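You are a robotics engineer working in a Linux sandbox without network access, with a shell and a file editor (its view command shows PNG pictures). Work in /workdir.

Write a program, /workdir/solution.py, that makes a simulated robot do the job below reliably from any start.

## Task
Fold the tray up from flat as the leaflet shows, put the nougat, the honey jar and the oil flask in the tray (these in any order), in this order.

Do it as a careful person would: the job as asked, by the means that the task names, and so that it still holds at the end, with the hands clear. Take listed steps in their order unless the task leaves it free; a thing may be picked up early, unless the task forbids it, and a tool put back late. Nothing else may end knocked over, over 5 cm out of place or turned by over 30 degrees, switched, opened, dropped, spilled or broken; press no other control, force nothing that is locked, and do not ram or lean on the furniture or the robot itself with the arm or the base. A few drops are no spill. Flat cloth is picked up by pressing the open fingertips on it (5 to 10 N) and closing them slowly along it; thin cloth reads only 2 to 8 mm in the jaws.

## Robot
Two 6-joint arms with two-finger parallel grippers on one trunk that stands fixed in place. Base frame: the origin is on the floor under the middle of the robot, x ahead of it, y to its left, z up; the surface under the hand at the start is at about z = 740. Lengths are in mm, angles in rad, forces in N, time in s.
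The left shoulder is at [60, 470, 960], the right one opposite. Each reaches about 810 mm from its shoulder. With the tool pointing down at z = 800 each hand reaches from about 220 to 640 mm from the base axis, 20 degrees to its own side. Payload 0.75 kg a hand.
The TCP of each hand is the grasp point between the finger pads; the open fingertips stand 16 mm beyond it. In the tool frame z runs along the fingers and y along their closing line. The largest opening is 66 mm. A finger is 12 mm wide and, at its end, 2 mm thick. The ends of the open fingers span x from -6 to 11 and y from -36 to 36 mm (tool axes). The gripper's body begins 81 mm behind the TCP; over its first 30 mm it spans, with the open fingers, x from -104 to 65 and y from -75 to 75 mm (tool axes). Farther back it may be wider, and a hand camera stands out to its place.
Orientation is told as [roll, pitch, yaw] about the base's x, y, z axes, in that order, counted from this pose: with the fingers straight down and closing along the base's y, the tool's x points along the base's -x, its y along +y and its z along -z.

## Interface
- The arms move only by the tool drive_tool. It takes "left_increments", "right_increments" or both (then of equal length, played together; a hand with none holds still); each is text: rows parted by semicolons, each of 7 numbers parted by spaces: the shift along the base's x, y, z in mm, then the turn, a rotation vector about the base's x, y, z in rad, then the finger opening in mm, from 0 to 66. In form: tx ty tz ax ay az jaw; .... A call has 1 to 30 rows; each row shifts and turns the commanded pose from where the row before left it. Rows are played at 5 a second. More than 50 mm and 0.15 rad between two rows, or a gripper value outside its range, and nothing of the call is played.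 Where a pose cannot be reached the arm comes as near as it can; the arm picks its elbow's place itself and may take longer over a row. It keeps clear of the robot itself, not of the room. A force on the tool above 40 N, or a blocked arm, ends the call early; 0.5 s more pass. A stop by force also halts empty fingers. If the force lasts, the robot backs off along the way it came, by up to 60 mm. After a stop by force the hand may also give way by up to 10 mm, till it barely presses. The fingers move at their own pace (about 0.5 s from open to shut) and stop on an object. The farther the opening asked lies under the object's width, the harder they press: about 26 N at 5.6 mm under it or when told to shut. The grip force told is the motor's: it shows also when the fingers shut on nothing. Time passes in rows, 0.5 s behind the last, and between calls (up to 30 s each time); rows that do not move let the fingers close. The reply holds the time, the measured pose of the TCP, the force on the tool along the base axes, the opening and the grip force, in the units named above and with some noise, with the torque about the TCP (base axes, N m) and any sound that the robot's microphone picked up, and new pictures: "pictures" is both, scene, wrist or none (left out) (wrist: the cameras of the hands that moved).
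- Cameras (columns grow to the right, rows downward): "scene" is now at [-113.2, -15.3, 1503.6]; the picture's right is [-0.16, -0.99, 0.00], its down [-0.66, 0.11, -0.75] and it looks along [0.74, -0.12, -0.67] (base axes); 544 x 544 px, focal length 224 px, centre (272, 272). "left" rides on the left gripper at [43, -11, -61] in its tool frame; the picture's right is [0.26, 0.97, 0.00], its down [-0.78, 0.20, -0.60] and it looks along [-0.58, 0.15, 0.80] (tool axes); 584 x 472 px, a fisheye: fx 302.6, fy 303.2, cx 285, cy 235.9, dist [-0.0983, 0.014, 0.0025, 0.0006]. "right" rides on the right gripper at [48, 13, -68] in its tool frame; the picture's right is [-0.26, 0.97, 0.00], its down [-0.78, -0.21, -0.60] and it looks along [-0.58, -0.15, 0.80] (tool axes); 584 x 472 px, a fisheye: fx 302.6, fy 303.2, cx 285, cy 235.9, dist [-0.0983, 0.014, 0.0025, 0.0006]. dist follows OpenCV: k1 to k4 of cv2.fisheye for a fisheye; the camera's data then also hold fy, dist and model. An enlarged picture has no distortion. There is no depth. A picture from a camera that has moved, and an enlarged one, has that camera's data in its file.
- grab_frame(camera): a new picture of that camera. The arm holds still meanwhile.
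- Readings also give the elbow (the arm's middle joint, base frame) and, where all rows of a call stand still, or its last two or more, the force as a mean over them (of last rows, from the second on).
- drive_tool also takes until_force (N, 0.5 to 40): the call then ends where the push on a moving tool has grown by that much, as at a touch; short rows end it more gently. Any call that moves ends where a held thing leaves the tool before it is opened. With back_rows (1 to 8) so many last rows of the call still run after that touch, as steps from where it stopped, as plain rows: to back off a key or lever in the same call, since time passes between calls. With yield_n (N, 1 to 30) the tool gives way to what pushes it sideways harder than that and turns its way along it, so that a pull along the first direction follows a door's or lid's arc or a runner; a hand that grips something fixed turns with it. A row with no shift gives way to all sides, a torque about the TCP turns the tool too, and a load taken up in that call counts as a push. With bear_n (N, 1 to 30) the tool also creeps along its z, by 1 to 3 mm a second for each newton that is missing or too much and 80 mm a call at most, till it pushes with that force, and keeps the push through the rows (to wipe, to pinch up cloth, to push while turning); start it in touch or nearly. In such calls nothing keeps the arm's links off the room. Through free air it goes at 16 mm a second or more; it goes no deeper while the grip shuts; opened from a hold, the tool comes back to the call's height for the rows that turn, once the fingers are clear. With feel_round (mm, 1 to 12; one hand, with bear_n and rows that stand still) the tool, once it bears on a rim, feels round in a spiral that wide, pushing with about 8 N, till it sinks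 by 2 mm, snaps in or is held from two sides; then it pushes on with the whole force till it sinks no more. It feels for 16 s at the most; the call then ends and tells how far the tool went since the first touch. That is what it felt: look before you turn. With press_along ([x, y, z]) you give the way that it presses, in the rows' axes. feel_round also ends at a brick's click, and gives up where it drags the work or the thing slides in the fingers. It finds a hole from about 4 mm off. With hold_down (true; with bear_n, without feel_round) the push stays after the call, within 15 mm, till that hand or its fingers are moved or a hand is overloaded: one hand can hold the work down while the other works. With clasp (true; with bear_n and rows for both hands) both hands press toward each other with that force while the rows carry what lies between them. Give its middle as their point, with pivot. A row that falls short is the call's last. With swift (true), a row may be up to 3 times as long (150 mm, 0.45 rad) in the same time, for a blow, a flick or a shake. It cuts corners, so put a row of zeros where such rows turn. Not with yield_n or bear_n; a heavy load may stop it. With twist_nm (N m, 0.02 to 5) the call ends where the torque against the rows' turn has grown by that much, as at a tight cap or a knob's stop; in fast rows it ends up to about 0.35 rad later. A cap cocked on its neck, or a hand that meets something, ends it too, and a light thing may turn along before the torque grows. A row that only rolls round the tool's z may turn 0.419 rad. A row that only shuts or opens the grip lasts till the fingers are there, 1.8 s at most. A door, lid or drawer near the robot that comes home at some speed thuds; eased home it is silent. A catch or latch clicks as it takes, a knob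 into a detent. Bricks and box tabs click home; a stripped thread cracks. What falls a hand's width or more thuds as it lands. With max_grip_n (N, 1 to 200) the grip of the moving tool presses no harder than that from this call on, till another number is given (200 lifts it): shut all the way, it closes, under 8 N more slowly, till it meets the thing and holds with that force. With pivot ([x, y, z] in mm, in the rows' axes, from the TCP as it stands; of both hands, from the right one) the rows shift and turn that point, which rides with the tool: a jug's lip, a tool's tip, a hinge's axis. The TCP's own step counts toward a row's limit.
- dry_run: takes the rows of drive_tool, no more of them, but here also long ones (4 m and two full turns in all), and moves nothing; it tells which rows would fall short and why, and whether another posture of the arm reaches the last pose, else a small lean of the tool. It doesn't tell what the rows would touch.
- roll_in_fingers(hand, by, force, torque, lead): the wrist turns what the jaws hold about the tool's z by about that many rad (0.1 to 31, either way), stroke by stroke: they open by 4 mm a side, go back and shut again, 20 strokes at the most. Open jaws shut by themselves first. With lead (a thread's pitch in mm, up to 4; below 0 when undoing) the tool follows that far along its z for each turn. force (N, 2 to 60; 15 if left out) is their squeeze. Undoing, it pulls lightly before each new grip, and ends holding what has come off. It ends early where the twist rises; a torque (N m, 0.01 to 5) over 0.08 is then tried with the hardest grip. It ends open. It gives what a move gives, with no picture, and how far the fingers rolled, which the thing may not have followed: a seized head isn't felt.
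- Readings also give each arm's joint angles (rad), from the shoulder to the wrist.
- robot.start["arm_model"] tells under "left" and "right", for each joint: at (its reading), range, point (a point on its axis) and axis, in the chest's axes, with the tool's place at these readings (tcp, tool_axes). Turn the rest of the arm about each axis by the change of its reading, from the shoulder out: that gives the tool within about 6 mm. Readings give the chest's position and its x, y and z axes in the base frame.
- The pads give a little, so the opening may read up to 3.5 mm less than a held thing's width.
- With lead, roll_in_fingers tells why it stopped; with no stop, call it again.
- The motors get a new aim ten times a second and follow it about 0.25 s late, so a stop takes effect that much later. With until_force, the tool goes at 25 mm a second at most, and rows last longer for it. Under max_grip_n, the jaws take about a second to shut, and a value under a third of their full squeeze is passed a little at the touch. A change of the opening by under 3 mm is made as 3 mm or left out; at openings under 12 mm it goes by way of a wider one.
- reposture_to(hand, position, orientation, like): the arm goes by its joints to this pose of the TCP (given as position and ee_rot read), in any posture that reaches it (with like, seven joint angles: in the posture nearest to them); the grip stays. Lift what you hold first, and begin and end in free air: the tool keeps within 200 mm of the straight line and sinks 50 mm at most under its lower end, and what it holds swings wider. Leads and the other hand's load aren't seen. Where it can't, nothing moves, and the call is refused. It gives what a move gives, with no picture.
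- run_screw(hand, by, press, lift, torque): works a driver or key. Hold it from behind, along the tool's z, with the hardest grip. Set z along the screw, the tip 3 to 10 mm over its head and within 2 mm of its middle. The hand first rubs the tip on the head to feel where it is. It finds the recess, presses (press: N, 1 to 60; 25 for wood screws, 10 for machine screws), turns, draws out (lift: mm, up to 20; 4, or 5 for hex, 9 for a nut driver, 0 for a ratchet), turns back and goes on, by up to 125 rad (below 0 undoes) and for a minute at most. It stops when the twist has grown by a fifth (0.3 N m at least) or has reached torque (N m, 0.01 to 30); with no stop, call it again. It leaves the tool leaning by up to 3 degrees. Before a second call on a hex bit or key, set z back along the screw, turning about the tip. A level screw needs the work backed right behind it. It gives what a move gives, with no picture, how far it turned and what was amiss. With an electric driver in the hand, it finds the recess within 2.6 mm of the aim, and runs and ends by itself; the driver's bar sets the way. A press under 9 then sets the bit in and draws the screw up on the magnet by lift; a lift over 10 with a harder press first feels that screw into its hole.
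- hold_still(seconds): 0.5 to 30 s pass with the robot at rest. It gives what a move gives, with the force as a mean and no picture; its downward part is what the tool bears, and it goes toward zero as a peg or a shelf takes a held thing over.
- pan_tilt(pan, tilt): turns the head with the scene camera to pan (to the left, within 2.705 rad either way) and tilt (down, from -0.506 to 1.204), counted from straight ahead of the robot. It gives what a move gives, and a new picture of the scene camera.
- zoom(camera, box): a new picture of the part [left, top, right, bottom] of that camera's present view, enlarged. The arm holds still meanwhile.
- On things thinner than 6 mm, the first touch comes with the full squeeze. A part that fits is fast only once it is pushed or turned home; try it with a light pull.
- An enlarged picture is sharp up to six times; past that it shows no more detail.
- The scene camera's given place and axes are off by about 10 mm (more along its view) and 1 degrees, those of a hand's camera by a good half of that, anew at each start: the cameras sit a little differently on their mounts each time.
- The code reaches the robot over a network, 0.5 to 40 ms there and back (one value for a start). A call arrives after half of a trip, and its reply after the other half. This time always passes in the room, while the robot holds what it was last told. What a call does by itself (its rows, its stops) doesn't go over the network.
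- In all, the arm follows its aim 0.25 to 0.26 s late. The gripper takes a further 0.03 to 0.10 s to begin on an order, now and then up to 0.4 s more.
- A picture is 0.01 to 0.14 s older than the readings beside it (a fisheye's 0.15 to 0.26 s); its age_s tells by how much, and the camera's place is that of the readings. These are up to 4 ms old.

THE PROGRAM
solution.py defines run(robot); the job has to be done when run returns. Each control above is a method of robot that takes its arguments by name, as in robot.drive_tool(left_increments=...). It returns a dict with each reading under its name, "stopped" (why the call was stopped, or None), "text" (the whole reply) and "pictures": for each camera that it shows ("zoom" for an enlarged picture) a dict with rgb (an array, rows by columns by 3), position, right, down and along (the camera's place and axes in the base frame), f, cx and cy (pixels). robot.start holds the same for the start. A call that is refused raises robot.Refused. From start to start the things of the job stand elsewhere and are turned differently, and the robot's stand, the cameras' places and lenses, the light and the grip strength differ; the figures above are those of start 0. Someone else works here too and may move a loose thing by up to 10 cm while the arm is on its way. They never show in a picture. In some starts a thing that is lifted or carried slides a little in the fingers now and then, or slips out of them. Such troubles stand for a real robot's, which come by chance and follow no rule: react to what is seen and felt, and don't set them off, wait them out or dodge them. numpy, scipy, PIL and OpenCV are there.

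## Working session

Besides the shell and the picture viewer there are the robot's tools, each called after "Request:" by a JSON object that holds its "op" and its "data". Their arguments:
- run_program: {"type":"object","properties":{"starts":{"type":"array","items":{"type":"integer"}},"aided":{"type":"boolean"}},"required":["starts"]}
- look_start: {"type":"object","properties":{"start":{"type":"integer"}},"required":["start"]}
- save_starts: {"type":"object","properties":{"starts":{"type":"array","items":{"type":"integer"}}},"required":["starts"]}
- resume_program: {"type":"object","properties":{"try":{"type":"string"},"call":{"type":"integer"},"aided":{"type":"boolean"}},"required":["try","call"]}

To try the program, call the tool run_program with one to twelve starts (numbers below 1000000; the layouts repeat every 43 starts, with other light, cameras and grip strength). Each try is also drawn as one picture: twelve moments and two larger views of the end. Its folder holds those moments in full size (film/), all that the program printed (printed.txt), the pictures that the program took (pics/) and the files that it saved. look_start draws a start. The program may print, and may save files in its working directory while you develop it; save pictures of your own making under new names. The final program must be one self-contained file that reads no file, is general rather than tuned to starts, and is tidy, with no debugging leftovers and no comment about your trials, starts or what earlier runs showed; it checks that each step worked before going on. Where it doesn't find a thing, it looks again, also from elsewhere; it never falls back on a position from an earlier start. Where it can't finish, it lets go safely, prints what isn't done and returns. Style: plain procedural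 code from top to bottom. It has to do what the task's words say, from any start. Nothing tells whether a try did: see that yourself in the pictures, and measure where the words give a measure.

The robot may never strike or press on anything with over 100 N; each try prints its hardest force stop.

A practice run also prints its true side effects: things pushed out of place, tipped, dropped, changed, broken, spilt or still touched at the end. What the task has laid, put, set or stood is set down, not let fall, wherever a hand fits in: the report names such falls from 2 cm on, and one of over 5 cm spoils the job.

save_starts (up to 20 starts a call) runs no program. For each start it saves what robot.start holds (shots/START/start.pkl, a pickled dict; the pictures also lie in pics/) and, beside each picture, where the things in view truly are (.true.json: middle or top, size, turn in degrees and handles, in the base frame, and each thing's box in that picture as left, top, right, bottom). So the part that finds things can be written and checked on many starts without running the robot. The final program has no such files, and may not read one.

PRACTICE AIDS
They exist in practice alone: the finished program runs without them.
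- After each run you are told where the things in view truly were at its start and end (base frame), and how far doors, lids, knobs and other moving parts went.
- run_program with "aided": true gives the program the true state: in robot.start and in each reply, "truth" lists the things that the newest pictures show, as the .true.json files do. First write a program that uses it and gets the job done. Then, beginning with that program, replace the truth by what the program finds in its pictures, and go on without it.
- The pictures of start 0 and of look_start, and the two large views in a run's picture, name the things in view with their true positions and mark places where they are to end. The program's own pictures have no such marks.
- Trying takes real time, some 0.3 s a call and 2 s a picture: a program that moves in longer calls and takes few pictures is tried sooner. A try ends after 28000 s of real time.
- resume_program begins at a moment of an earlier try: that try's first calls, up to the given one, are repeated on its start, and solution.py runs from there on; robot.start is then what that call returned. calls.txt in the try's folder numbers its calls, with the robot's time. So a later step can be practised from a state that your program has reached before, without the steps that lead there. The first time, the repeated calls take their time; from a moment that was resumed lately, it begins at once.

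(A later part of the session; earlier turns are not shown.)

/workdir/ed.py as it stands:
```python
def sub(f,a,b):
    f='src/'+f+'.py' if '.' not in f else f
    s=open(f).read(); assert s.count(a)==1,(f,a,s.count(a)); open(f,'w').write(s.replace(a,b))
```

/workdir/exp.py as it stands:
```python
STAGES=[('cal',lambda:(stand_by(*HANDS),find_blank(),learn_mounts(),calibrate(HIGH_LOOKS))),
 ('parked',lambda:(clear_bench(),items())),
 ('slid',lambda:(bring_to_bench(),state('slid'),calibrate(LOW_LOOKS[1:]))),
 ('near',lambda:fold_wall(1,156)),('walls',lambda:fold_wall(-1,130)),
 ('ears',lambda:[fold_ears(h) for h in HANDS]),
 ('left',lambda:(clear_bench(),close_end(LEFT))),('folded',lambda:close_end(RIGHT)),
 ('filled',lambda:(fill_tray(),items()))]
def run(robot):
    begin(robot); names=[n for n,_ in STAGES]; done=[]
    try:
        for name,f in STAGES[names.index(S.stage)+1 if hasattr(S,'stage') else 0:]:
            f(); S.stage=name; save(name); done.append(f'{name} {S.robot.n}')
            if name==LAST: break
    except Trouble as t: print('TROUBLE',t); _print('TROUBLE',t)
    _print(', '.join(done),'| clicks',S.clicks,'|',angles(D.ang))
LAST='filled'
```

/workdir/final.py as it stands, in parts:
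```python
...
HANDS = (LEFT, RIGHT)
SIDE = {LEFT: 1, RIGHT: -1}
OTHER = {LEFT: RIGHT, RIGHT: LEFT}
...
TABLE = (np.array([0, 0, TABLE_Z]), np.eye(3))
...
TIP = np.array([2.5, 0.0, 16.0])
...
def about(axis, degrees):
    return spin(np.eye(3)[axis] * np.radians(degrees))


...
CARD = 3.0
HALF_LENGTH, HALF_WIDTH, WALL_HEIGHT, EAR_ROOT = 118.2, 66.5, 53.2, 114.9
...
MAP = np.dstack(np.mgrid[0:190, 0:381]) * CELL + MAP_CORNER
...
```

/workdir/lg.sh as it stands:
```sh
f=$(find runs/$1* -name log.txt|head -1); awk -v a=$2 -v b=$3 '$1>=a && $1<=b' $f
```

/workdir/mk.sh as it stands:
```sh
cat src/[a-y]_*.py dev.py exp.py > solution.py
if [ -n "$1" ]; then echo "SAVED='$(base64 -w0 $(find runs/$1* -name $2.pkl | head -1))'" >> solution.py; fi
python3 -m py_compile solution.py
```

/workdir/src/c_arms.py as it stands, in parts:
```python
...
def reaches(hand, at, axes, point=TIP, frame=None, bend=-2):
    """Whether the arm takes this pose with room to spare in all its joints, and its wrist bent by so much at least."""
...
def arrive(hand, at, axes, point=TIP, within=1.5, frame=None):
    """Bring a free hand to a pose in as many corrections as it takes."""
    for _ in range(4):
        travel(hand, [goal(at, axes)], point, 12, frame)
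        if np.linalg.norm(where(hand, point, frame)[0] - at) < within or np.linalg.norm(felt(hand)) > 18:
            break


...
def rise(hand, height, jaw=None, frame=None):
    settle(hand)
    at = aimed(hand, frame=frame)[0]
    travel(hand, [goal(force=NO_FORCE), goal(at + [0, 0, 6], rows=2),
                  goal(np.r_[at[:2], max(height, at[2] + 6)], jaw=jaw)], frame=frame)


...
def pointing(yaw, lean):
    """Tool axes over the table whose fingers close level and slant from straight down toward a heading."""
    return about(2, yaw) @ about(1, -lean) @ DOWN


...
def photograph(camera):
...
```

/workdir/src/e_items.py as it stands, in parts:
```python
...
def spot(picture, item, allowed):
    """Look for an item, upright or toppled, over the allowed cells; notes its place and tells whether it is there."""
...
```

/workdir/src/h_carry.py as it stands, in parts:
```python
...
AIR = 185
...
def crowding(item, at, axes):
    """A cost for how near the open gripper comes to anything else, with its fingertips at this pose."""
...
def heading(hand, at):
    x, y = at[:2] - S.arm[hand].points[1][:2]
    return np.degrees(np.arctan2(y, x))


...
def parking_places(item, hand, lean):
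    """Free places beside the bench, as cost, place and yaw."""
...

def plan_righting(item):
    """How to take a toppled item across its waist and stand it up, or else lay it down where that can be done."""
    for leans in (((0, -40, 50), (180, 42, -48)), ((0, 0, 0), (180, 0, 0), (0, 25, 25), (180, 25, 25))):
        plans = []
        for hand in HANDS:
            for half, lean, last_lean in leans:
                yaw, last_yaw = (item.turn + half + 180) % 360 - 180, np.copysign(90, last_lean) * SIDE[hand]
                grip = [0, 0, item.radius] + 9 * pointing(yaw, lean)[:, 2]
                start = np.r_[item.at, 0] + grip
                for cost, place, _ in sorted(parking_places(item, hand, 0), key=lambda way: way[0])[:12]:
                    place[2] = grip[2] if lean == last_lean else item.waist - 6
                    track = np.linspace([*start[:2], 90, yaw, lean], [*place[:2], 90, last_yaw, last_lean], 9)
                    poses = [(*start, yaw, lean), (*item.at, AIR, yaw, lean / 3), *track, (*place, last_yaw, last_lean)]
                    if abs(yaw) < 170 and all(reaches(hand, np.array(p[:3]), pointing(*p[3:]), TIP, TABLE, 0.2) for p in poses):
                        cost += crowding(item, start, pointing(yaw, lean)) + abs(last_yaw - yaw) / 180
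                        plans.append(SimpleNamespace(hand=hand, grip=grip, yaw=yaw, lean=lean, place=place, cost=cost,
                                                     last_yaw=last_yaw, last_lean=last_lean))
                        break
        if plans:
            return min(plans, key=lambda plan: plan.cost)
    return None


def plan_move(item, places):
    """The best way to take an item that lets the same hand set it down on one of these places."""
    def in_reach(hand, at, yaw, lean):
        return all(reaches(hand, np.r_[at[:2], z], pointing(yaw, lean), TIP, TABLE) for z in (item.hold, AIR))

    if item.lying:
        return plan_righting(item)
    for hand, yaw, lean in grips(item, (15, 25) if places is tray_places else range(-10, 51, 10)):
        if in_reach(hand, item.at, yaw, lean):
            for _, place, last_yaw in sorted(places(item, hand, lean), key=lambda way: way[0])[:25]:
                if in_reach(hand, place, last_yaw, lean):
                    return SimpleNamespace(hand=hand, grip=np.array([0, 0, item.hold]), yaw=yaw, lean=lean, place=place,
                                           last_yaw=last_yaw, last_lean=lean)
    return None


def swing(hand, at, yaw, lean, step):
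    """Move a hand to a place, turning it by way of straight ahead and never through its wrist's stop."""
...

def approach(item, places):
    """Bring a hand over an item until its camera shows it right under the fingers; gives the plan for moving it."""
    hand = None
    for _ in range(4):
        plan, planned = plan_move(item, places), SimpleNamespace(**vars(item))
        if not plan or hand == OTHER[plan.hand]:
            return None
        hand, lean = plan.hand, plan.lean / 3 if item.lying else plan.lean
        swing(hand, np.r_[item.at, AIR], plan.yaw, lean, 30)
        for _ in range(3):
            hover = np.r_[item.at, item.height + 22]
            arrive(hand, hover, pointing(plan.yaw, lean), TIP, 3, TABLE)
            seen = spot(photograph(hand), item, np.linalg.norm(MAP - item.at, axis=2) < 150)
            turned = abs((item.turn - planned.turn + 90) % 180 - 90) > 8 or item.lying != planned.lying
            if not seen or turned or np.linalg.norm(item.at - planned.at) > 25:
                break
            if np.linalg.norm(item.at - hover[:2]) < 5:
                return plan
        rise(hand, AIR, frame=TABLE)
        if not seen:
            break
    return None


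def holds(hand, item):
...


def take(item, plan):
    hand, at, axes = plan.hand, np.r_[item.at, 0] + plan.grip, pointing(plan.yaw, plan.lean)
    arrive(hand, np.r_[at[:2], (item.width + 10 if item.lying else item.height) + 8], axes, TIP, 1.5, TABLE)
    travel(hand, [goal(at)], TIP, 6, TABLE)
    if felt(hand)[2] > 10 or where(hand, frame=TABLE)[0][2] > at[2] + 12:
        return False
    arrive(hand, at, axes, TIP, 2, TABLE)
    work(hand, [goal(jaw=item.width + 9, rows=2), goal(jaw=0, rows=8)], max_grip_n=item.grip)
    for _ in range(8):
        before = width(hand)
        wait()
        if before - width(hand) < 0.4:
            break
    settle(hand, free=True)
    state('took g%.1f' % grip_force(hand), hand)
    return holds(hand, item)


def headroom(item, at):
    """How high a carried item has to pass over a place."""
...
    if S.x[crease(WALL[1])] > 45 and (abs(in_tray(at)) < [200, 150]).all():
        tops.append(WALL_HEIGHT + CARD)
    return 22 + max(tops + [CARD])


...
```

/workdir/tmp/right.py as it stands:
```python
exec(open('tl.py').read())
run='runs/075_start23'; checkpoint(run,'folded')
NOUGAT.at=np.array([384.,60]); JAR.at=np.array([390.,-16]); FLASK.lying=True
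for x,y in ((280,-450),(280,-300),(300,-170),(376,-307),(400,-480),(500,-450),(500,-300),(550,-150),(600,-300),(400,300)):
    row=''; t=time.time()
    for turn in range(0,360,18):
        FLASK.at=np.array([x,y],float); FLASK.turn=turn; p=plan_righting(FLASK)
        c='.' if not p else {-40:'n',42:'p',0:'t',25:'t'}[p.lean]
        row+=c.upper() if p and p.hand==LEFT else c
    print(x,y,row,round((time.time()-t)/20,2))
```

```bash
cd /workdir; cut -c1-150 runs/076_start23/states.txt | head -30; sh lg.sh 076_start23 800 872 | grep -vE "spot (nougat|honey)|search|stand_by" | cut -c1-260
```

```text
took g4.5 #723 t943 tip [483 -17   9] F [ 0 -2  0] w 45.8  | tray 385 -4 90 
set True #742 t967 tip [62 -1  6] F [5 4 6] w 45.9  | tray 385 -4 90 
took g22.9 #764 t996 tip [ 492 -182   30] F [ 0  1 -1] w 51.1  | tray 386 -4 90 
set True #782 t1019 tip [-11  -2  30] F [-3 -3 10] w 51.1  | tray 386 -4 90 
took g22.4 #800 t1045 tip [-481   57   59] F [ 0 -1  1] w 38.2  | tray 386 -4 90 
  # 805 row 4 (right hand): the held thing left the tool; the commanded pose is no
set False #806 t1055 tip [-212   21  104] F [0 1 1] w 0.0  | tray 386 5 90 
TROUBLE the oil flask is not in the tray
800 > took g22.4 #800 t1045 tip [-481   57   59] F [ 0 -1  1] w 38.2  | tray 386 -4 90 
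801 swing r n4 aim 334 -488 84 err -1.6 -0.9 -0.7 rot -0.2 -0.1 -0.3 F 0 0 0 | 1 0 -6 jaw 0 38.2 23 
802 carry r n1 aim 334 -488 84 err -0.7 0.1 -0.7 rot 0.2 0.4 -0.0 F 0 0 0 | -5 0 -2 jaw 0 38.2 23 
803 swing r n20 aim 368 -219 84 err 2.6 -4.3 -1.5 rot -0.1 0.1 0.1 F 0 0 0 | -4 -3 2 jaw 0 35.4 20 
804 carry r n1 aim 368 -219 84 err 0.5 1.1 -0.4 rot 0.4 0.3 0.1 F 0 0 0 | -1 -0 -3 jaw 0 33.9 24 
805 >   # 805 row 4 (right hand): the held thing left the tool; the commanded pose is no
805 swing r n8 aim 368 -219 146 err -1.5 0.6 -41.8 rot 0.0 0.0 -0.0 F 0 0 0 | -1 0 1 jaw 0 0.0 3 STOP
806 > set False #806 t1055 tip [-212   21  104] F [0 1 1] w 0.0  | tray 386 5 90 
807 move_item r n4 aim -212 21 104 err 0.1 0.0 -0.0 rot 0.0 0.1 0.1 F 0 0 0 | -0 0 0 jaw 55 54.8 0 
808 rise r n6 aim 367 -219 185 err -0.7 -0.3 -3.2 rot -0.3 0.2 -0.4 F 0 0 0 | -0 -1 -3 jaw 55 54.8 0 
812 spot oil flask scene {'score': 0.49, 'lying': 1.0, 'turn': 78.0, 'at': [378.0, -196.0]} [0.14, 0.49]
813 swing r n24 aim 378 -196 185 err 0.4 -1.6 -5.0 rot -1.4 0.9 0.0 F 0 0 0 | -4 -4 0 jaw 66 65.7 0 
814 approach r n3 aim 378 -196 149 err 1.7 1.5 -4.1 rot -0.6 0.5 -0.2 F 0 0 0 | 1 0 1 jaw 66 65.7 0 
815 approach r n1 aim 378 -196 149 err -1.3 -1.1 -9.1 rot -0.9 0.9 -0.0 F 0 0 0 | 6 5 0 jaw 66 65.7 0 
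816 approach r n1 aim 378 -196 149 err 0.2 -0.4 -3.0 rot -0.3 0.0 0.3 F 0 0 0 | 6 5 -1 jaw 66 65.7 0 
817 approach r n1 aim 378 -196 149 err -0.4 0.4 -1.6 rot 0.1 0.2 -0.0 F 0 0 0 | -0 0 -4 jaw 66 65.7 0 
819 spot oil flask right {'score': 0.32, 'lying': 1.0, 'turn': 312.0, 'at': [390.0, -266.0]} [0.17, 0.28]
820 rise r n5 aim 378 -195 185 err 0.3 0.3 0.3 rot 0.1 0.1 -0.0 F 0 0 0 | 0 -0 -4 jaw 66 65.7 0 
821 swing r n12 aim 390 -266 185 err -0.5 0.4 4.1 rot 1.0 1.3 -0.6 F 0 0 0 | -6 -1 -1 jaw 66 65.7 0 
822 approach r n4 aim 390 -266 149 err 3.0 0.3 3.9 rot 0.6 0.0 0.1 F 0 0 0 | 1 0 2 jaw 66 65.7 0 
823 approach r n1 aim 390 -266 149 err 0.2 0.4 -1.0 rot -0.0 -0.1 0.1 F 0 0 0 | 6 3 0 jaw 66 65.7 0 
825 spot oil flask right {'score': 0.43, 'lying': 1.0, 'turn': 78.0, 'at': [380.0, -198.0]} [0.23, 0.41]
826 rise r n5 aim 390 -266 185 err -0.3 1.6 -2.6 rot 0.1 -0.1 0.2 F 0 0 0 | -0 0 -3 jaw 66 65.7 0 
827 swing r n12 aim 380 -198 185 err -0.2 0.8 -0.1 rot -1.3 0.0 0.8 F 0 0 0 | -5 -5 -0 jaw 66 65.7 0 
828 approach r n3 aim 380 -198 149 err 0.3 2.1 -0.5 rot -0.4 0.0 0.1 F 0 0 0 | 1 1 2 jaw 66 65.7 0 
830 spot oil flask right {'score': 0.27, 'lying': 0.0, 'turn': 0.0, 'at': [308.0, -213.0]} [0.24, 0.28]
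831 rise r n5 aim 380 -196 185 err 0.1 -0.4 -6.7 rot -0.6 0.6 -0.2 F 0 0 0 | 0 0 -4 jaw 66 65.7 0 
833 swing r n32 aim 308 -213 185 err -0.6 -0.3 4.5 rot -1.0 2.0 -0.0 F 0 0 0 | 4 4 1 jaw 66 65.7 0 
834 approach r n4 aim 308 -213 149 err 0.5 -1.2 0.3 rot -0.1 0.6 -0.2 F 0 0 0 | 1 0 2 jaw 66 65.7 0 
836 spot oil flask right {'score': 0.47, 'lying': 1.0, 'turn': 78.0, 'at': [381.0, -189.0]} [0.27, 0.45]
837 rise r n5 aim 308 -214 185 err -0.5 -0.7 0.3 rot -0.2 0.0 0.2 F 0 0 0 | -1 0 -4 jaw 66 65.7 0 
837 plan oil flask None
841 spot oil flask scene {'score': 0.49, 'lying': 1.0, 'turn': 78.0, 'at': [380.0, -198.0]} [0.13, 0.49]
842 swing r n20 aim 380 -198 185 err -1.5 -0.1 -3.4 rot -1.7 1.1 0.1 F 0 0 0 | -5 -5 -1 jaw 66 65.7 0 
843 approach r n3 aim 380 -198 149 err 2.6 1.6 -4.2 rot -0.7 0.5 -0.2 F 0 0 0 | 1 2 2 jaw 66 65.7 0 
844 approach r n1 aim 380 -198 149 err -1.1 -1.5 -11.5 rot -0.7 0.7 -0.1 F 0 0 0 | 6 5 -1 jaw 66 65.7 0 
845 approach r n1 aim 380 -198 149 err -1.6 -1.6 -3.0 rot -0.3 0.3 -0.0 F 0 0 0 | -0 0 -4 jaw 66 65.7 0 
846 approach r n1 aim 380 -198 149 err -0.5 -0.4 1.1 rot -0.0 0.1 -0.1 F 0 0 0 | 1 2 -2 jaw 66 65.7 0 
848 spot oil flask right {'score': 0.27, 'lying': 0.0, 'turn': 0.0, 'at': [306.0, -216.0]} [0.24, 0.26]
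849 rise r n5 aim 380 -198 185 err -0.2 0.1 -1.0 rot 0.2 0.0 0.3 F 0 0 0 | 0 0 -3 jaw 66 65.7 0 
851 swing r n32 aim 306 -216 185 err 0.0 -0.3 7.1 rot -0.9 1.9 0.2 F 0 0 0 | 4 4 1 jaw 66 65.7 0 
852 approach r n4 aim 306 -216 149 err -0.4 -2.8 -1.7 rot -0.1 0.4 -0.2 F 0 0 0 | 0 -0 3 jaw 66 65.7 0 
853 approach r n1 aim 306 -216 149 err -1.0 -0.9 -1.9 rot -0.5 0.1 0.1 F 0 0 0 | -3 -4 -1 jaw 66 65.7 0 
855 spot oil flask right {'score': 0.46, 'lying': 1.0, 'turn': 78.0, 'at': [381.0, -189.0]} [0.27, 0.44]
856 rise r n5 aim 305 -217 185 err 0.1 -0.1 -1.7 rot -0.1 0.1 -0.1 F 0 0 0 | -0 0 -4 jaw 66 65.7 0 
858 swing r n32 aim 381 -189 185 err -0.3 1.0 -2.2 rot -2.1 1.1 0.4 F 0 0 0 | -4 -5 -1 jaw 66 65.7 0 
859 approach r n3 aim 381 -189 149 err 1.3 0.8 -4.2 rot -0.3 0.5 -0.1 F 0 0 0 | 2 2 2 jaw 66 65.7 0 
860 approach r n1 aim 381 -189 149 err -0.0 -1.0 -5.9 rot -0.7 0.6 -0.6 F 0 0 0 | 5 4 -0 jaw 66 65.7 0 
861 approach r n1 aim 381 -189 149 err -0.9 -0.9 -4.3 rot -0.6 0.5 -0.3 F 0 0 0 | 6 5 -2 jaw 66 65.7 0 
862 approach r n1 aim 381 -189 149 err -0.7 0.1 1.0 rot 0.5 -0.3 0.5 F 0 0 0 | 6 6 0 jaw 66 65.7 0 
864 spot oil flask right {'score': 0.28, 'lying': 0.0, 'turn': 0.0, 'at': [307.0, -207.0]} [0.24, 0.31]
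865 rise r n5 aim 380 -189 185 err -0.9 0.8 -0.3 rot -0.0 0.2 0.3 F 0 0 0 | 0 1 -3 jaw 66 65.7 0 
867 swing r n32 aim 307 -207 185 err -1.8 0.1 5.2 rot -1.2 1.9 -0.0 F 0 0 0 | 2 4 -0 jaw 66 65.7 0 
868 approach r n4 aim 307 -207 149 err -0.1 -1.1 -0.8 rot -0.1 0.5 0.2 F 0 0 0 | 1 1 2 jaw 66 65.7 0 
870 spot oil flask right {'score': 0.47, 'lying': 1.0, 'turn': 78.0, 'at': [381.0, -189.0]} [0.28, 0.45]
871 rise r n5 aim 307 -208 185 err -0.2 0.1 -1.5 rot 0.2 -0.1 0.1 F 0 0 0 | 0 1 -4 jaw 66 65.7 0 
871 plan oil flask None
```

```bash
cd /workdir && python3 - <<'EOF'
from ed import sub
s=open('src/h_carry.py').read()
a=s.index('def plan_righting('); b=s.index('def plan_move(')
s=s[:a]+'''def follows(hand, poses):
    """Whether an arm takes all these poses, each a place, a yaw and a lean, without straightening its wrist."""
    return all(abs(pose[3]) < 170 and reaches(hand, np.array(pose[:3]), pointing(*pose[3:]), TIP, TABLE, 0.2) for pose in poses)


def plan_righting(item):
    """How to take a toppled item across its waist and stand it up, or else lay it down where that can be done.

    A way is the hand's yaw from the item's top, its first and last lean, and its last yaw toward its own side.
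    """
    standing = ((0, -40, 50, 90), (180, 42, -48, -90))
    turning = [(half, lean, lean, half - 90) for half in (0, 180) for lean in (0, 25)]
    for ways, most in ((standing, 1), (turning, np.inf)):
        plans = []
        for hand in HANDS:
            for half, lean, last_lean, outward in ways:
                yaw, last_yaw = (item.turn + half + 180) % 360 - 180, outward * SIDE[hand]
                grip = [0, 0, item.radius] + 9 * pointing(yaw, lean)[:, 2]
                start = np.r_[item.at, 0] + grip
                crowd = crowding(item, start, pointing(yaw, lean))
                if crowd > most or not follows(hand, [(*start, yaw, lean), (*item.at, AIR, yaw, lean / 3)]):
                    continue
                for cost, place, _ in sorted(parking_places(item, hand, 0), key=lambda way: way[0])[:12]:
                    place[2] = item.waist - 6 if ways is standing else grip[2]
                    track = np.linspace([*start[:2], 90, yaw, lean], [*place[:2], 90, last_yaw, last_lean], 9)
                    if follows(hand, [*track, (*place, last_yaw, last_lean)]):
                        plans.append(SimpleNamespace(hand=hand, grip=grip, yaw=yaw, lean=lean, place=place, last_yaw=last_yaw,
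                                                     last_lean=last_lean, cost=cost + crowd + abs(last_yaw - yaw) / 180))
                        break
        if plans:
            return min(plans, key=lambda plan: plan.cost)
    return None


'''+s[b:]
a=s.index('def approach('); b=s.index('def holds(')
s=s[:a]+'''def lookout(item, plan):
    """The place, yaw and lean from which a hand's camera shows all of an item."""
    if not item.lying:
        return np.r_[item.at, item.height + 22], plan.yaw, plan.lean
    yaw = heading(plan.hand, item.at)
    return np.r_[item.at, AIR] - 60 * about(2, yaw)[:, 0], yaw, 15


def approach(item, places):
    """Bring a hand over an item until its camera shows it where it was expected; gives the plan for moving it."""
    hand = None
    for _ in range(4):
        plan, planned = plan_move(item, places), SimpleNamespace(**vars(item))
        if not plan or hand == OTHER[plan.hand]:
            return None
        hand, (hover, yaw, lean) = plan.hand, lookout(item, plan)
        swing(hand, np.r_[hover[:2], AIR], yaw, lean, 30)
        for _ in range(3):
            expected, (hover, yaw, lean) = item.at, lookout(item, plan)
            arrive(hand, hover, pointing(yaw, lean), TIP, 3, TABLE)
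            seen = spot(photograph(hand), item, np.linalg.norm(MAP - item.at, axis=2) < 150)
            turned = abs((item.turn - planned.turn + 90) % 180 - 90) > 8 or item.lying != planned.lying
            if not seen or turned or np.linalg.norm(item.at - planned.at) > 25:
                break
            if np.linalg.norm(item.at - expected) < 5:
                return plan
        rise(hand, AIR, frame=TABLE)
        if not seen:
            break
    return None


'''+s[b:]
open('src/h_carry.py','w').write(s)
sub('h_carry','''    arrive(hand, np.r_[at[:2], (item.width + 10 if item.lying else item.height) + 8], axes, TIP, 1.5, TABLE)
''','''    if item.lying:
        swing(hand, np.r_[at[:2], AIR], plan.yaw, plan.lean / 3, 30)
    arrive(hand, np.r_[at[:2], 75 if item.lying else item.height + 8], axes, TIP, 1.5, TABLE)
''')
sub('h_carry','''tops.append(WALL_HEIGHT + CARD)''','''tops.append(WALL_HEIGHT + 18)''')
sub('e_items','hold=58','hold=46')
EOF
sed -n '/^def grips/,/^def in_the_way/p' src/h_carry.py | head -3; python3 tmp/right.py; sh mk.sh 075_start23 folded
```

```text
def grips(item, leans):
    """The ways to take an item, as hand, yaw and lean, the best first."""
    ways, at = [], np.r_[item.at, item.hold]
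280 -450 nnnnnntttttttttnnnnn 0.08
280 -300 nnnnnntttttttttnnnnn 0.08
300 -170 tttttttttttttttnnntt 0.1
376 -307 nnnnnnpppptttnnnnnnn 0.07
400 -480 nnnnnnppnttnnppnppnn 0.06
500 -450 ttnnnnppppttnnnnnnnn 0.08
500 -300 ttttnnpppppttnnnnnnt 0.09
550 -150 ttttt.....tttnnn.... 0.06
600 -300 tttttt.pppptpnnn.ttt 0.09
400 300 NNNNNNNNTTTPPPPNNNNN 0.07
```

```bash
cd /workdir && ls && wc -l src/*.py && cat mk.sh fin.sh && ls runs | tail -5
```

```text
__pycache__
dev.py
ed.py
exp.py
exp_full.py
fin.sh
final.py
lg.sh
mk.sh
mont.py
old
ortho.py
pics
runs
shots
solution.py
src
start0
summ.py
t1.py
t10.py
t11.py
t12.py
t13.py
t2.py
t3.py
t4.py
t5.py
t6.py
t7.py
t8.py
t9.py
tl.py
tmp
  127 src/a_geometry.py
  302 src/b_estimate.py
  243 src/c_arms.py
  114 src/d_survey.py
  123 src/e_items.py
  210 src/f_walls.py
  253 src/g_ends.py
  279 src/h_carry.py
   46 src/i_run.py
 1697 total
cat src/[a-y]_*.py dev.py exp.py > solution.py
if [ -n "$1" ]; then echo "SAVED='$(base64 -w0 $(find runs/$1* -name $2.pkl | head -1))'" >> solution.py; fi
python3 -m py_compile solution.py
cat src/[a-y]_*.py | grep -vE "^ +(state\(|DEBUG\(|print\('wall')" > solution.py
python3 -m py_compile solution.py && cp solution.py final.py
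075_start23
075_start24
075_start25
075_start26
076_start23
```

```bash
cd /workdir && cat src/h_carry.py src/i_run.py
```

```text
# ---------------------------------------------------------------- carrying the three things

GRIPPER = np.array([(x, y, -97) for x in np.linspace(-104, 60, 7) for y in np.linspace(-75, 75, 6)] + [(70, 0, -70)]
                   + [(x * (5 + back / 5), y * (36 + back * 0.46), -back)
                      for x in (1, -1) for y in (1, -1) for back in range(0, 81, 16)])
AIR = 185


def footprint(item):
    return item.height / 2 + 8 if item.lying else item.radius


def gap_to_others(item, points):
    """How far the nearest of these points stays from the other two things."""
    return min(np.maximum(np.linalg.norm(points[:, :2] - other.at, axis=1) - footprint(other),
                          points[:, 2] - other.height).min() for other in ITEMS if other is not item)


def crowding(item, at, axes):
    """A cost for how near the open gripper comes to anything else, with its fingertips at this pose."""
    points = at + GRIPPER @ axes.T
    gaps = [gap_to_others(item, points), (on_map(S.room, points) + 0.3 * points[:, 2]).min(),
            np.maximum(points[:, 0] - 185, points[:, 2] - 100).min()]
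    if S.x[crease(WALL[1])] > 45:
        from_walls = abs((abs(in_tray(points)) - [114, HALF_WIDTH]).max(1))
        gaps.append(np.maximum(from_walls, points[:, 2] - 55).min())
    return np.maximum(0, 20 - np.array(gaps)).sum() / 4


def heading(hand, at):
    x, y = at[:2] - S.arm[hand].points[1][:2]
    return np.degrees(np.arctan2(y, x))


def grips(item, leans):
    """The ways to take an item, as hand, yaw and lean, the best first."""
    ways, at = [], np.r_[item.at, item.hold]
    yaws = [(yaw, 0) for yaw in range(-120, 121, 15)]
    if item is NOUGAT:
        yaws = [(item.turn + half + askew, abs(askew) / 5) for half in (-180, 0) for askew in (0, -10, 10, -20, 20)]
    for hand in HANDS:
        for yaw, cost in yaws:
            ways += [(cost + abs(lean - 8) / 10 + abs(yaw - heading(hand, at)) / 90 - SIDE[hand] * at[1] / 100
                      + crowding(item, at, pointing(yaw, lean)), hand, yaw, lean) for lean in leans if abs(yaw) < 150]
    return [way[1:] for way in sorted(ways)]


def in_the_way(item, at, spare=0):
    """Whether an item at this place is where the blank is yet to slide, or where the hands work while they fold."""
    gaps = [(abs(in_tray(at, tray)) - [232, 120]).max() for tray in np.linspace(S.x[TRAY], BENCH, 8)]
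    return min(gaps) < item.margin + spare or (abs(in_tray(at, BENCH)) - spare < [440, item.berth]).all()


def parking_places(item, hand, lean):
    """Free places beside the bench, as cost, place and yaw."""
    for x in range(340, 601, 20):
        for y in (465, 490, 515, 540):
            at = np.array([x, y * SIDE[hand], item.hold], float)
            if on_map(S.room, at)[0] > item.radius + 35 and not in_the_way(item, at, 20):
                gap = gap_to_others(item, at[None] * [1, 1, 0]) - item.radius
                cost = np.linalg.norm(at[:2] - item.at) / 200 + abs(y - 490) / 50 + max(0, 90 - gap) / 10
                yield cost + crowding(item, at, pointing(0, lean)), at, 0


def tray_places(item, hand, lean):
    """Free places in the tray, as cost, place and yaw; the fingers close across the tray."""
    (origin, turn), yaw = tray_frame(), np.degrees(S.x[TRAY][2]) - 90 - 90 * SIDE[hand]
    for u in np.arange(-72, 73, 9):
        for v in (0, -12, 12):
            at = origin * [1, 1, 0] + turn @ [u, v, item.hold + CARD]
            gap = gap_to_others(item, at[None] * [1, 1, 0]) - item.radius
            if abs(u) + item.radius < 100 and gap > 3:
                yield abs(u - item.slot) / 20 + abs(v) / 6 + max(0, 10 - gap) + crowding(item, at, pointing(yaw, lean)), at, yaw


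def follows(hand, poses):
    """Whether an arm takes all these poses, each a place, a yaw and a lean, without straightening its wrist."""
    return all(abs(pose[3]) < 170 and reaches(hand, np.array(pose[:3]), pointing(*pose[3:]), TIP, TABLE, 0.2) for pose in poses)


def plan_righting(item):
    """How to take a toppled item across its waist and stand it up, or else lay it down where that can be done.

    A way is the hand's yaw from the item's top, its first and last lean, and its last yaw toward its own side.
    """
    standing = ((0, -40, 50, 90), (180, 42, -48, -90))
    turning = [(half, lean, lean, half - 90) for half in (0, 180) for lean in (0, 25)]
    for ways, most in ((standing, 1), (turning, np.inf)):
        plans = []
        for hand in HANDS:
            for half, lean, last_lean, outward in ways:
                yaw, last_yaw = (item.turn + half + 180) % 360 - 180, outward * SIDE[hand]
                grip = [0, 0, item.radius] + 9 * pointing(yaw, lean)[:, 2]
                start = np.r_[item.at, 0] + grip
                crowd = crowding(item, start, pointing(yaw, lean))
                if crowd > most or not follows(hand, [(*start, yaw, lean), (*item.at, AIR, yaw, lean / 3)]):
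                    continue
                for cost, place, _ in sorted(parking_places(item, hand, 0), key=lambda way: way[0])[:12]:
                    place[2] = item.waist - 6 if ways is standing else grip[2]
                    track = np.linspace([*start[:2], 90, yaw, lean], [*place[:2], 90, last_yaw, last_lean], 9)
                    if follows(hand, [*track, (*place, last_yaw, last_lean)]):
                        plans.append(SimpleNamespace(hand=hand, grip=grip, yaw=yaw, lean=lean, place=place, last_yaw=last_yaw,
                                                     last_lean=last_lean, cost=cost + crowd + abs(last_yaw - yaw) / 180))
                        break
        if plans:
            return min(plans, key=lambda plan: plan.cost)
    return None


def plan_move(item, places):
    """The best way to take an item that lets the same hand set it down on one of these places."""
    def in_reach(hand, at, yaw, lean):
        return all(reaches(hand, np.r_[at[:2], z], pointing(yaw, lean), TIP, TABLE) for z in (item.hold, AIR))

    if item.lying:
        return plan_righting(item)
    for hand, yaw, lean in grips(item, (15, 25) if places is tray_places else range(-10, 51, 10)):
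        if in_reach(hand, item.at, yaw, lean):
            for _, place, last_yaw in sorted(places(item, hand, lean), key=lambda way: way[0])[:25]:
                if in_reach(hand, place, last_yaw, lean):
                    return SimpleNamespace(hand=hand, grip=np.array([0, 0, item.hold]), yaw=yaw, lean=lean, place=place,
                                           last_yaw=last_yaw, last_lean=lean)
    return None


def swing(hand, at, yaw, lean, step):
    """Move a hand to a place, turning it by way of straight ahead and never through its wrist's stop."""
    start, axes = aimed(hand, frame=TABLE)
    first_yaw = np.degrees(np.arctan2(-axes[0, 1], axes[1, 1]))
    first_lean = np.degrees(np.arctan2(axes[:, 2] @ about(2, first_yaw)[:, 0], -axes[2, 2]))
    poses = np.linspace([*start, first_yaw, first_lean], [*at, yaw, lean], 5)[1:]
    return travel(hand, [goal(pose[:3], pointing(*pose[3:])) for pose in poses], TIP, step, TABLE)


def lookout(item, plan):
    """The place, yaw and lean from which a hand's camera shows all of an item."""
    if not item.lying:
        return np.r_[item.at, item.height + 22], plan.yaw, plan.lean
    yaw = heading(plan.hand, item.at)
    return np.r_[item.at, AIR] - 60 * about(2, yaw)[:, 0], yaw, 15


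def approach(item, places):
    """Bring a hand over an item until its camera shows it where it was expected; gives the plan for moving it."""
    hand = None
    for _ in range(4):
        plan, planned = plan_move(item, places), SimpleNamespace(**vars(item))
        if not plan or hand == OTHER[plan.hand]:
            return None
        hand, (hover, yaw, lean) = plan.hand, lookout(item, plan)
        swing(hand, np.r_[hover[:2], AIR], yaw, lean, 30)
        for _ in range(3):
            expected, (hover, yaw, lean) = item.at, lookout(item, plan)
            arrive(hand, hover, pointing(yaw, lean), TIP, 3, TABLE)
            seen = spot(photograph(hand), item, np.linalg.norm(MAP - item.at, axis=2) < 150)
            turned = abs((item.turn - planned.turn + 90) % 180 - 90) > 8 or item.lying != planned.lying
            if not seen or turned or np.linalg.norm(item.at - planned.at) > 25:
                break
            if np.linalg.norm(item.at - expected) < 5:
                return plan
        rise(hand, AIR, frame=TABLE)
        if not seen:
            break
    return None


def holds(hand, item):
    return 0.62 * item.width < width(hand) < item.width + 14 and grip_force(hand) > 1


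def take(item, plan):
    hand, at, axes = plan.hand, np.r_[item.at, 0] + plan.grip, pointing(plan.yaw, plan.lean)
    if item.lying:
        swing(hand, np.r_[at[:2], AIR], plan.yaw, plan.lean / 3, 30)
    arrive(hand, np.r_[at[:2], 75 if item.lying else item.height + 8], axes, TIP, 1.5, TABLE)
    travel(hand, [goal(at)], TIP, 6, TABLE)
    if felt(hand)[2] > 10 or where(hand, frame=TABLE)[0][2] > at[2] + 12:
        return False
    arrive(hand, at, axes, TIP, 2, TABLE)
    work(hand, [goal(jaw=item.width + 9, rows=2), goal(jaw=0, rows=8)], max_grip_n=item.grip)
    for _ in range(8):
        before = width(hand)
        wait()
        if before - width(hand) < 0.4:
            break
    settle(hand, free=True)
    state('took g%.1f' % grip_force(hand), hand)
    return holds(hand, item)


def headroom(item, at):
    """How high a carried item has to pass over a place."""
    tops = [other.height for other in ITEMS if other is not item and np.linalg.norm(at - other.at) < footprint(other) + 85]
    if S.x[crease(WALL[1])] > 45 and (abs(in_tray(at)) < [200, 150]).all():
        tops.append(WALL_HEIGHT + 18)
    return 22 + max(tops + [CARD])


def stand_down(hand, place, axes):
    """Lower what a hand holds till it is felt to stand, and take the push off it."""
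    travel(hand, [goal(place + [0, 0, 14])], TIP, 8, TABLE)
    for above in range(8, -9, -2):
        if felt(hand)[2] > 7:
            break
        travel(hand, [goal(place + [0, 0, above], axes)], TIP, 4, TABLE)
    if felt(hand)[2] > 12:
        travel(hand, [goal(aimed(hand, frame=TABLE)[0] + [0, 0, (felt(hand)[2] - 10) / 3])], TIP, 4, TABLE)


def carry(item, plan):
    """Take a held item to its place, no higher than the way there asks, and stand it down."""
    hand, start = plan.hand, where(plan.hand, frame=TABLE)[0]
    place = plan.place + [0, 0, start[2] - plan.grip[2]]
    track = np.linspace([*start[:2], plan.yaw, plan.lean], [*place[:2], plan.last_yaw, plan.last_lean], 30)
    heights = (place[2] if item.lying else start[2]) + np.maximum.accumulate([headroom(item, at) for at in track[:, :2]])
    first = 0
    for last in sorted({max(0, np.argmax(heights > heights[0]) - 1), 29} - {0}):
        for index, within in ((first, 6), (last, 2 if last == 29 else 12)):
            at, (yaw, lean) = np.r_[track[index, :2], heights[last]], track[index, 2:]
            if holds(hand, item):
                swing(hand, at, yaw, lean, 16 if index == last else 10)
            if holds(hand, item):
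                arrive(hand, at, pointing(yaw, lean), TIP, within, TABLE)
        first = last
    if holds(hand, item):
        stand_down(hand, place, pointing(plan.last_yaw, plan.last_lean))
    state('set %s' % holds(hand, item), hand)


def move_item(item, places):
    """Move an item to one of these places; the next survey shows whether it got there."""
    plan = approach(item, places)
    DEBUG('plan', item.name, plan)
    if plan:
        if take(item, plan):
            S.carrying = plan
            carry(item, plan)
            S.carrying = None
        travel(plan.hand, [goal(jaw=item.width + 16, rows=4)], max_grip_n=200)
        rise(plan.hand, AIR, frame=TABLE)


def clear_bench():
    for _ in range(14):
        survey()
        crowd = [item for item in ITEMS if item.lying or in_the_way(item, item.at)]
        if not crowd:
            return
        for item in crowd[::-1]:
            if plan_move(item, parking_places):
                move_item(item, parking_places)
                break
    raise Trouble("the %s is in the way of folding" % crowd[0].name)


def bring_to_bench():
    for _ in range(3):
        slide_blank()
        calibrate(LOW_LOOKS[:1])
        clear_bench()
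        if (abs(S.x[TRAY] - BENCH) < [18, 18, 0.07]).all():
            return
    raise Trouble("the flat tray does not slide to where it can be folded")


def is_packed(item):
    return (abs(in_tray(item.at)) < [98, 54]).all()


def fill_tray():
    for _ in range(16):
        survey()
        item = next((item for item in ITEMS if not is_packed(item)), None)
        if item is None:
            return
        move_item(item, tray_places if plan_move(item, tray_places) else parking_places)
    raise Trouble("the %s is not in the tray" % item.name)


# ---------------------------------------------------------------- the job

def fold_tray():
    """Fold the blank in the leaflet's order: the long walls, the four ears, then each end with its tabs."""
    stand_by(*HANDS)
    find_blank()
    learn_mounts()
    calibrate(HIGH_LOOKS)
    clear_bench()
    bring_to_bench()
    calibrate(LOW_LOOKS[1:])
    fold_wall(1, 156)
    fold_wall(-1, 130)
    for hand in HANDS:
        fold_ears(hand)
    clear_bench()
    for hand in HANDS:
        close_end(hand)


def give_up():
    """Stand down what is carried, stop pressing, open the jaws and take both hands up."""
    for hand in HANDS:
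        settle(hand)
        if S.carrying and S.carrying.hand == hand:
            at, axes = aimed(hand, frame=TABLE)
            stand_down(hand, np.r_[at[:2], S.carrying.place[2]], axes)
        let_go(hand)
    stand_by(*HANDS)


def run(robot):
    S.robot, S.reply, S.head = robot, robot.start, robot.start["pictures"]["scene"]
    start_arms()
    start_estimate()
    undone = "the tray is not folded, and the three things are not in it"
    try:
        fold_tray()
        undone = "the tray is folded, but not all three things are in it"
        fill_tray()
        print("Done: the tray is folded, and the nougat, the honey jar and the oil flask are in it.")
    except (Trouble, robot.Refused) as trouble:
        print("Not done: %s (%s)." % (undone, trouble))
        give_up()
```

Request:
{"op": "resume_program", "data": {"try": "runs/075_start23", "call": 707, "aided": true}}

```text
start 23: the program ran to its end; ended at 1107 s after 139 calls; force stops 1, the hardest at 40 N; side effects: none; picture: runs/077_start23/film.png
truly, at the start (base frame, mm): tray middle [487.0, 22.0, 741.0], turned -72.0 degrees; nougat middle [394.0, 479.0, 756.0], turned 16.0 degrees; tray inside top [490.0, 23.0, 743.0], turned -72.0 degrees; honey jar middle [507.0, 349.0, 772.0], turned -61.0 degrees; oil flask middle [319.0, -185.0, 803.0], turned 27.0 degrees; tray front wall middle [398.0, -7.0, 741.0], turned to 0.0 degrees (shut 90.0, open 0.0); tray right front ear middle [443.0, -144.0, 741.0], turned to 0.0 degrees (shut 90.0, open 0.0); tray left front ear middle [355.0, 131.0, 741.0], turned to 0.0 degrees (shut 90.0, open 0.0); tray left inner wall middle [424.0, 216.0, 741.0], turned to 0.0 degrees (shut 90.0, open 0.0); tray left wall top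 middle [433.0, 188.0, 741.0], turned to 0.0 degrees (shut 90.0, open 0.0); tray left outer wall middle [442.0, 160.0, 741.0], turned to 0.0 degrees (shut 90.0, open 0.0); tray right outer wall middle [531.0, -117.0, 741.0], turned to 0.0 degrees (shut 90.0, open 0.0); tray left back ear middle [530.0, 187.0, 741.0], turned to 0.0 degrees (shut 90.0, open 0.0); tray right wall top middle [540.0, -145.0, 741.0], turned to 0.0 degrees (shut 90.0, open 0.0); tray right inner wall middle [549.0, -173.0, 741.0], turned to 0.0 degrees (shut 90.0, open 0.0); tray back wall middle [575.0, 50.0, 741.0], turned to 0.0 degrees (shut 90.0, open 0.0)
truly, at the end (base frame, mm): tray middle [385.0, -4.0, 741.0], turned -90.0 degrees; nougat middle [387.0, 60.0, 759.0], turned -90.0 degrees; tray inside top [389.0, -4.0, 743.0], turned -90.0 degrees; honey jar middle [389.0, -14.0, 775.0], turned -140.0 degrees; oil flask middle [388.0, -77.0, 806.0], turned 80.0 degrees; tray left wall top middle [385.0, 111.0, 795.0], turned to 85.4 degrees (shut 90.0, open 0.0); tray right wall top middle [385.0, -119.0, 795.0], turned to 86.0 degrees (shut 90.0, open 0.0); tray left front ear middle [348.0, 111.0, 767.0], turned to 89.6 degrees (shut 90.0, open 0.0); tray left outer wall middle [385.0, 115.0, 768.0], turned to 89.5 degrees (shut 90.0, open 0.0); tray left inner wall middle [385.0, 107.0, 769.0], turned to 93.8 degrees (shut 90.0, open 0.0); tray right outer wall middle [385.0, -122.0, 768.0], turned to 89.5 degrees (shut 90.0, open 0.0); tray right inner wall middle [385.0, -115.0, 769.0], turned to 93.2 degrees (shut 90.0, open 0.0)
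truly, parts that move: tray front wall turns from 90 (shut) to 0 (open) degrees: 0 at the start, 0 to 144.5 on the way, 89.4 at the end; tray right front ear turns from 90 (shut) to 0 (open) degrees: 0 at the start, -23.4 to 149.6 on the way, 89.6 at the end; tray left front ear turns from 90 (shut) to 0 (open) degrees: 0 at the start, -23.4 to 148.8 on the way, 89.6 at the end; tray left inner wall turns from 90 (shut) to 0 (open) degrees: 0 at the start, -0.5 to 111.3 on the way, 93.8 at the end; tray left wall top turns from 90 (shut) to 0 (open) degrees: 0 at the start, 0 to 98.4 on the way, 85.4 at the end; tray left outer wall turns from 90 (shut) to 0 (open) degrees: 0 at the start, -0.1 to 90.6 on the way, 89.5 at the end; tray right outer wall turns from 90 (shut) to 0 (open) degrees: 0 at the start, -0.1 to 90.5 on the way, 89.5 at the end; tray left back ear turns from 90 (shut) to 0 (open) degrees: 0 at the start, -0.1 to 148.5 on the way, 89.6 at the end
filled 846 | clicks 4 | N=89 F=89 LN=90 LF=90 RN=90 RF=90 Lo=90 Lt=85 Li=94 Ro=90 Rt=86 Ri=93
```

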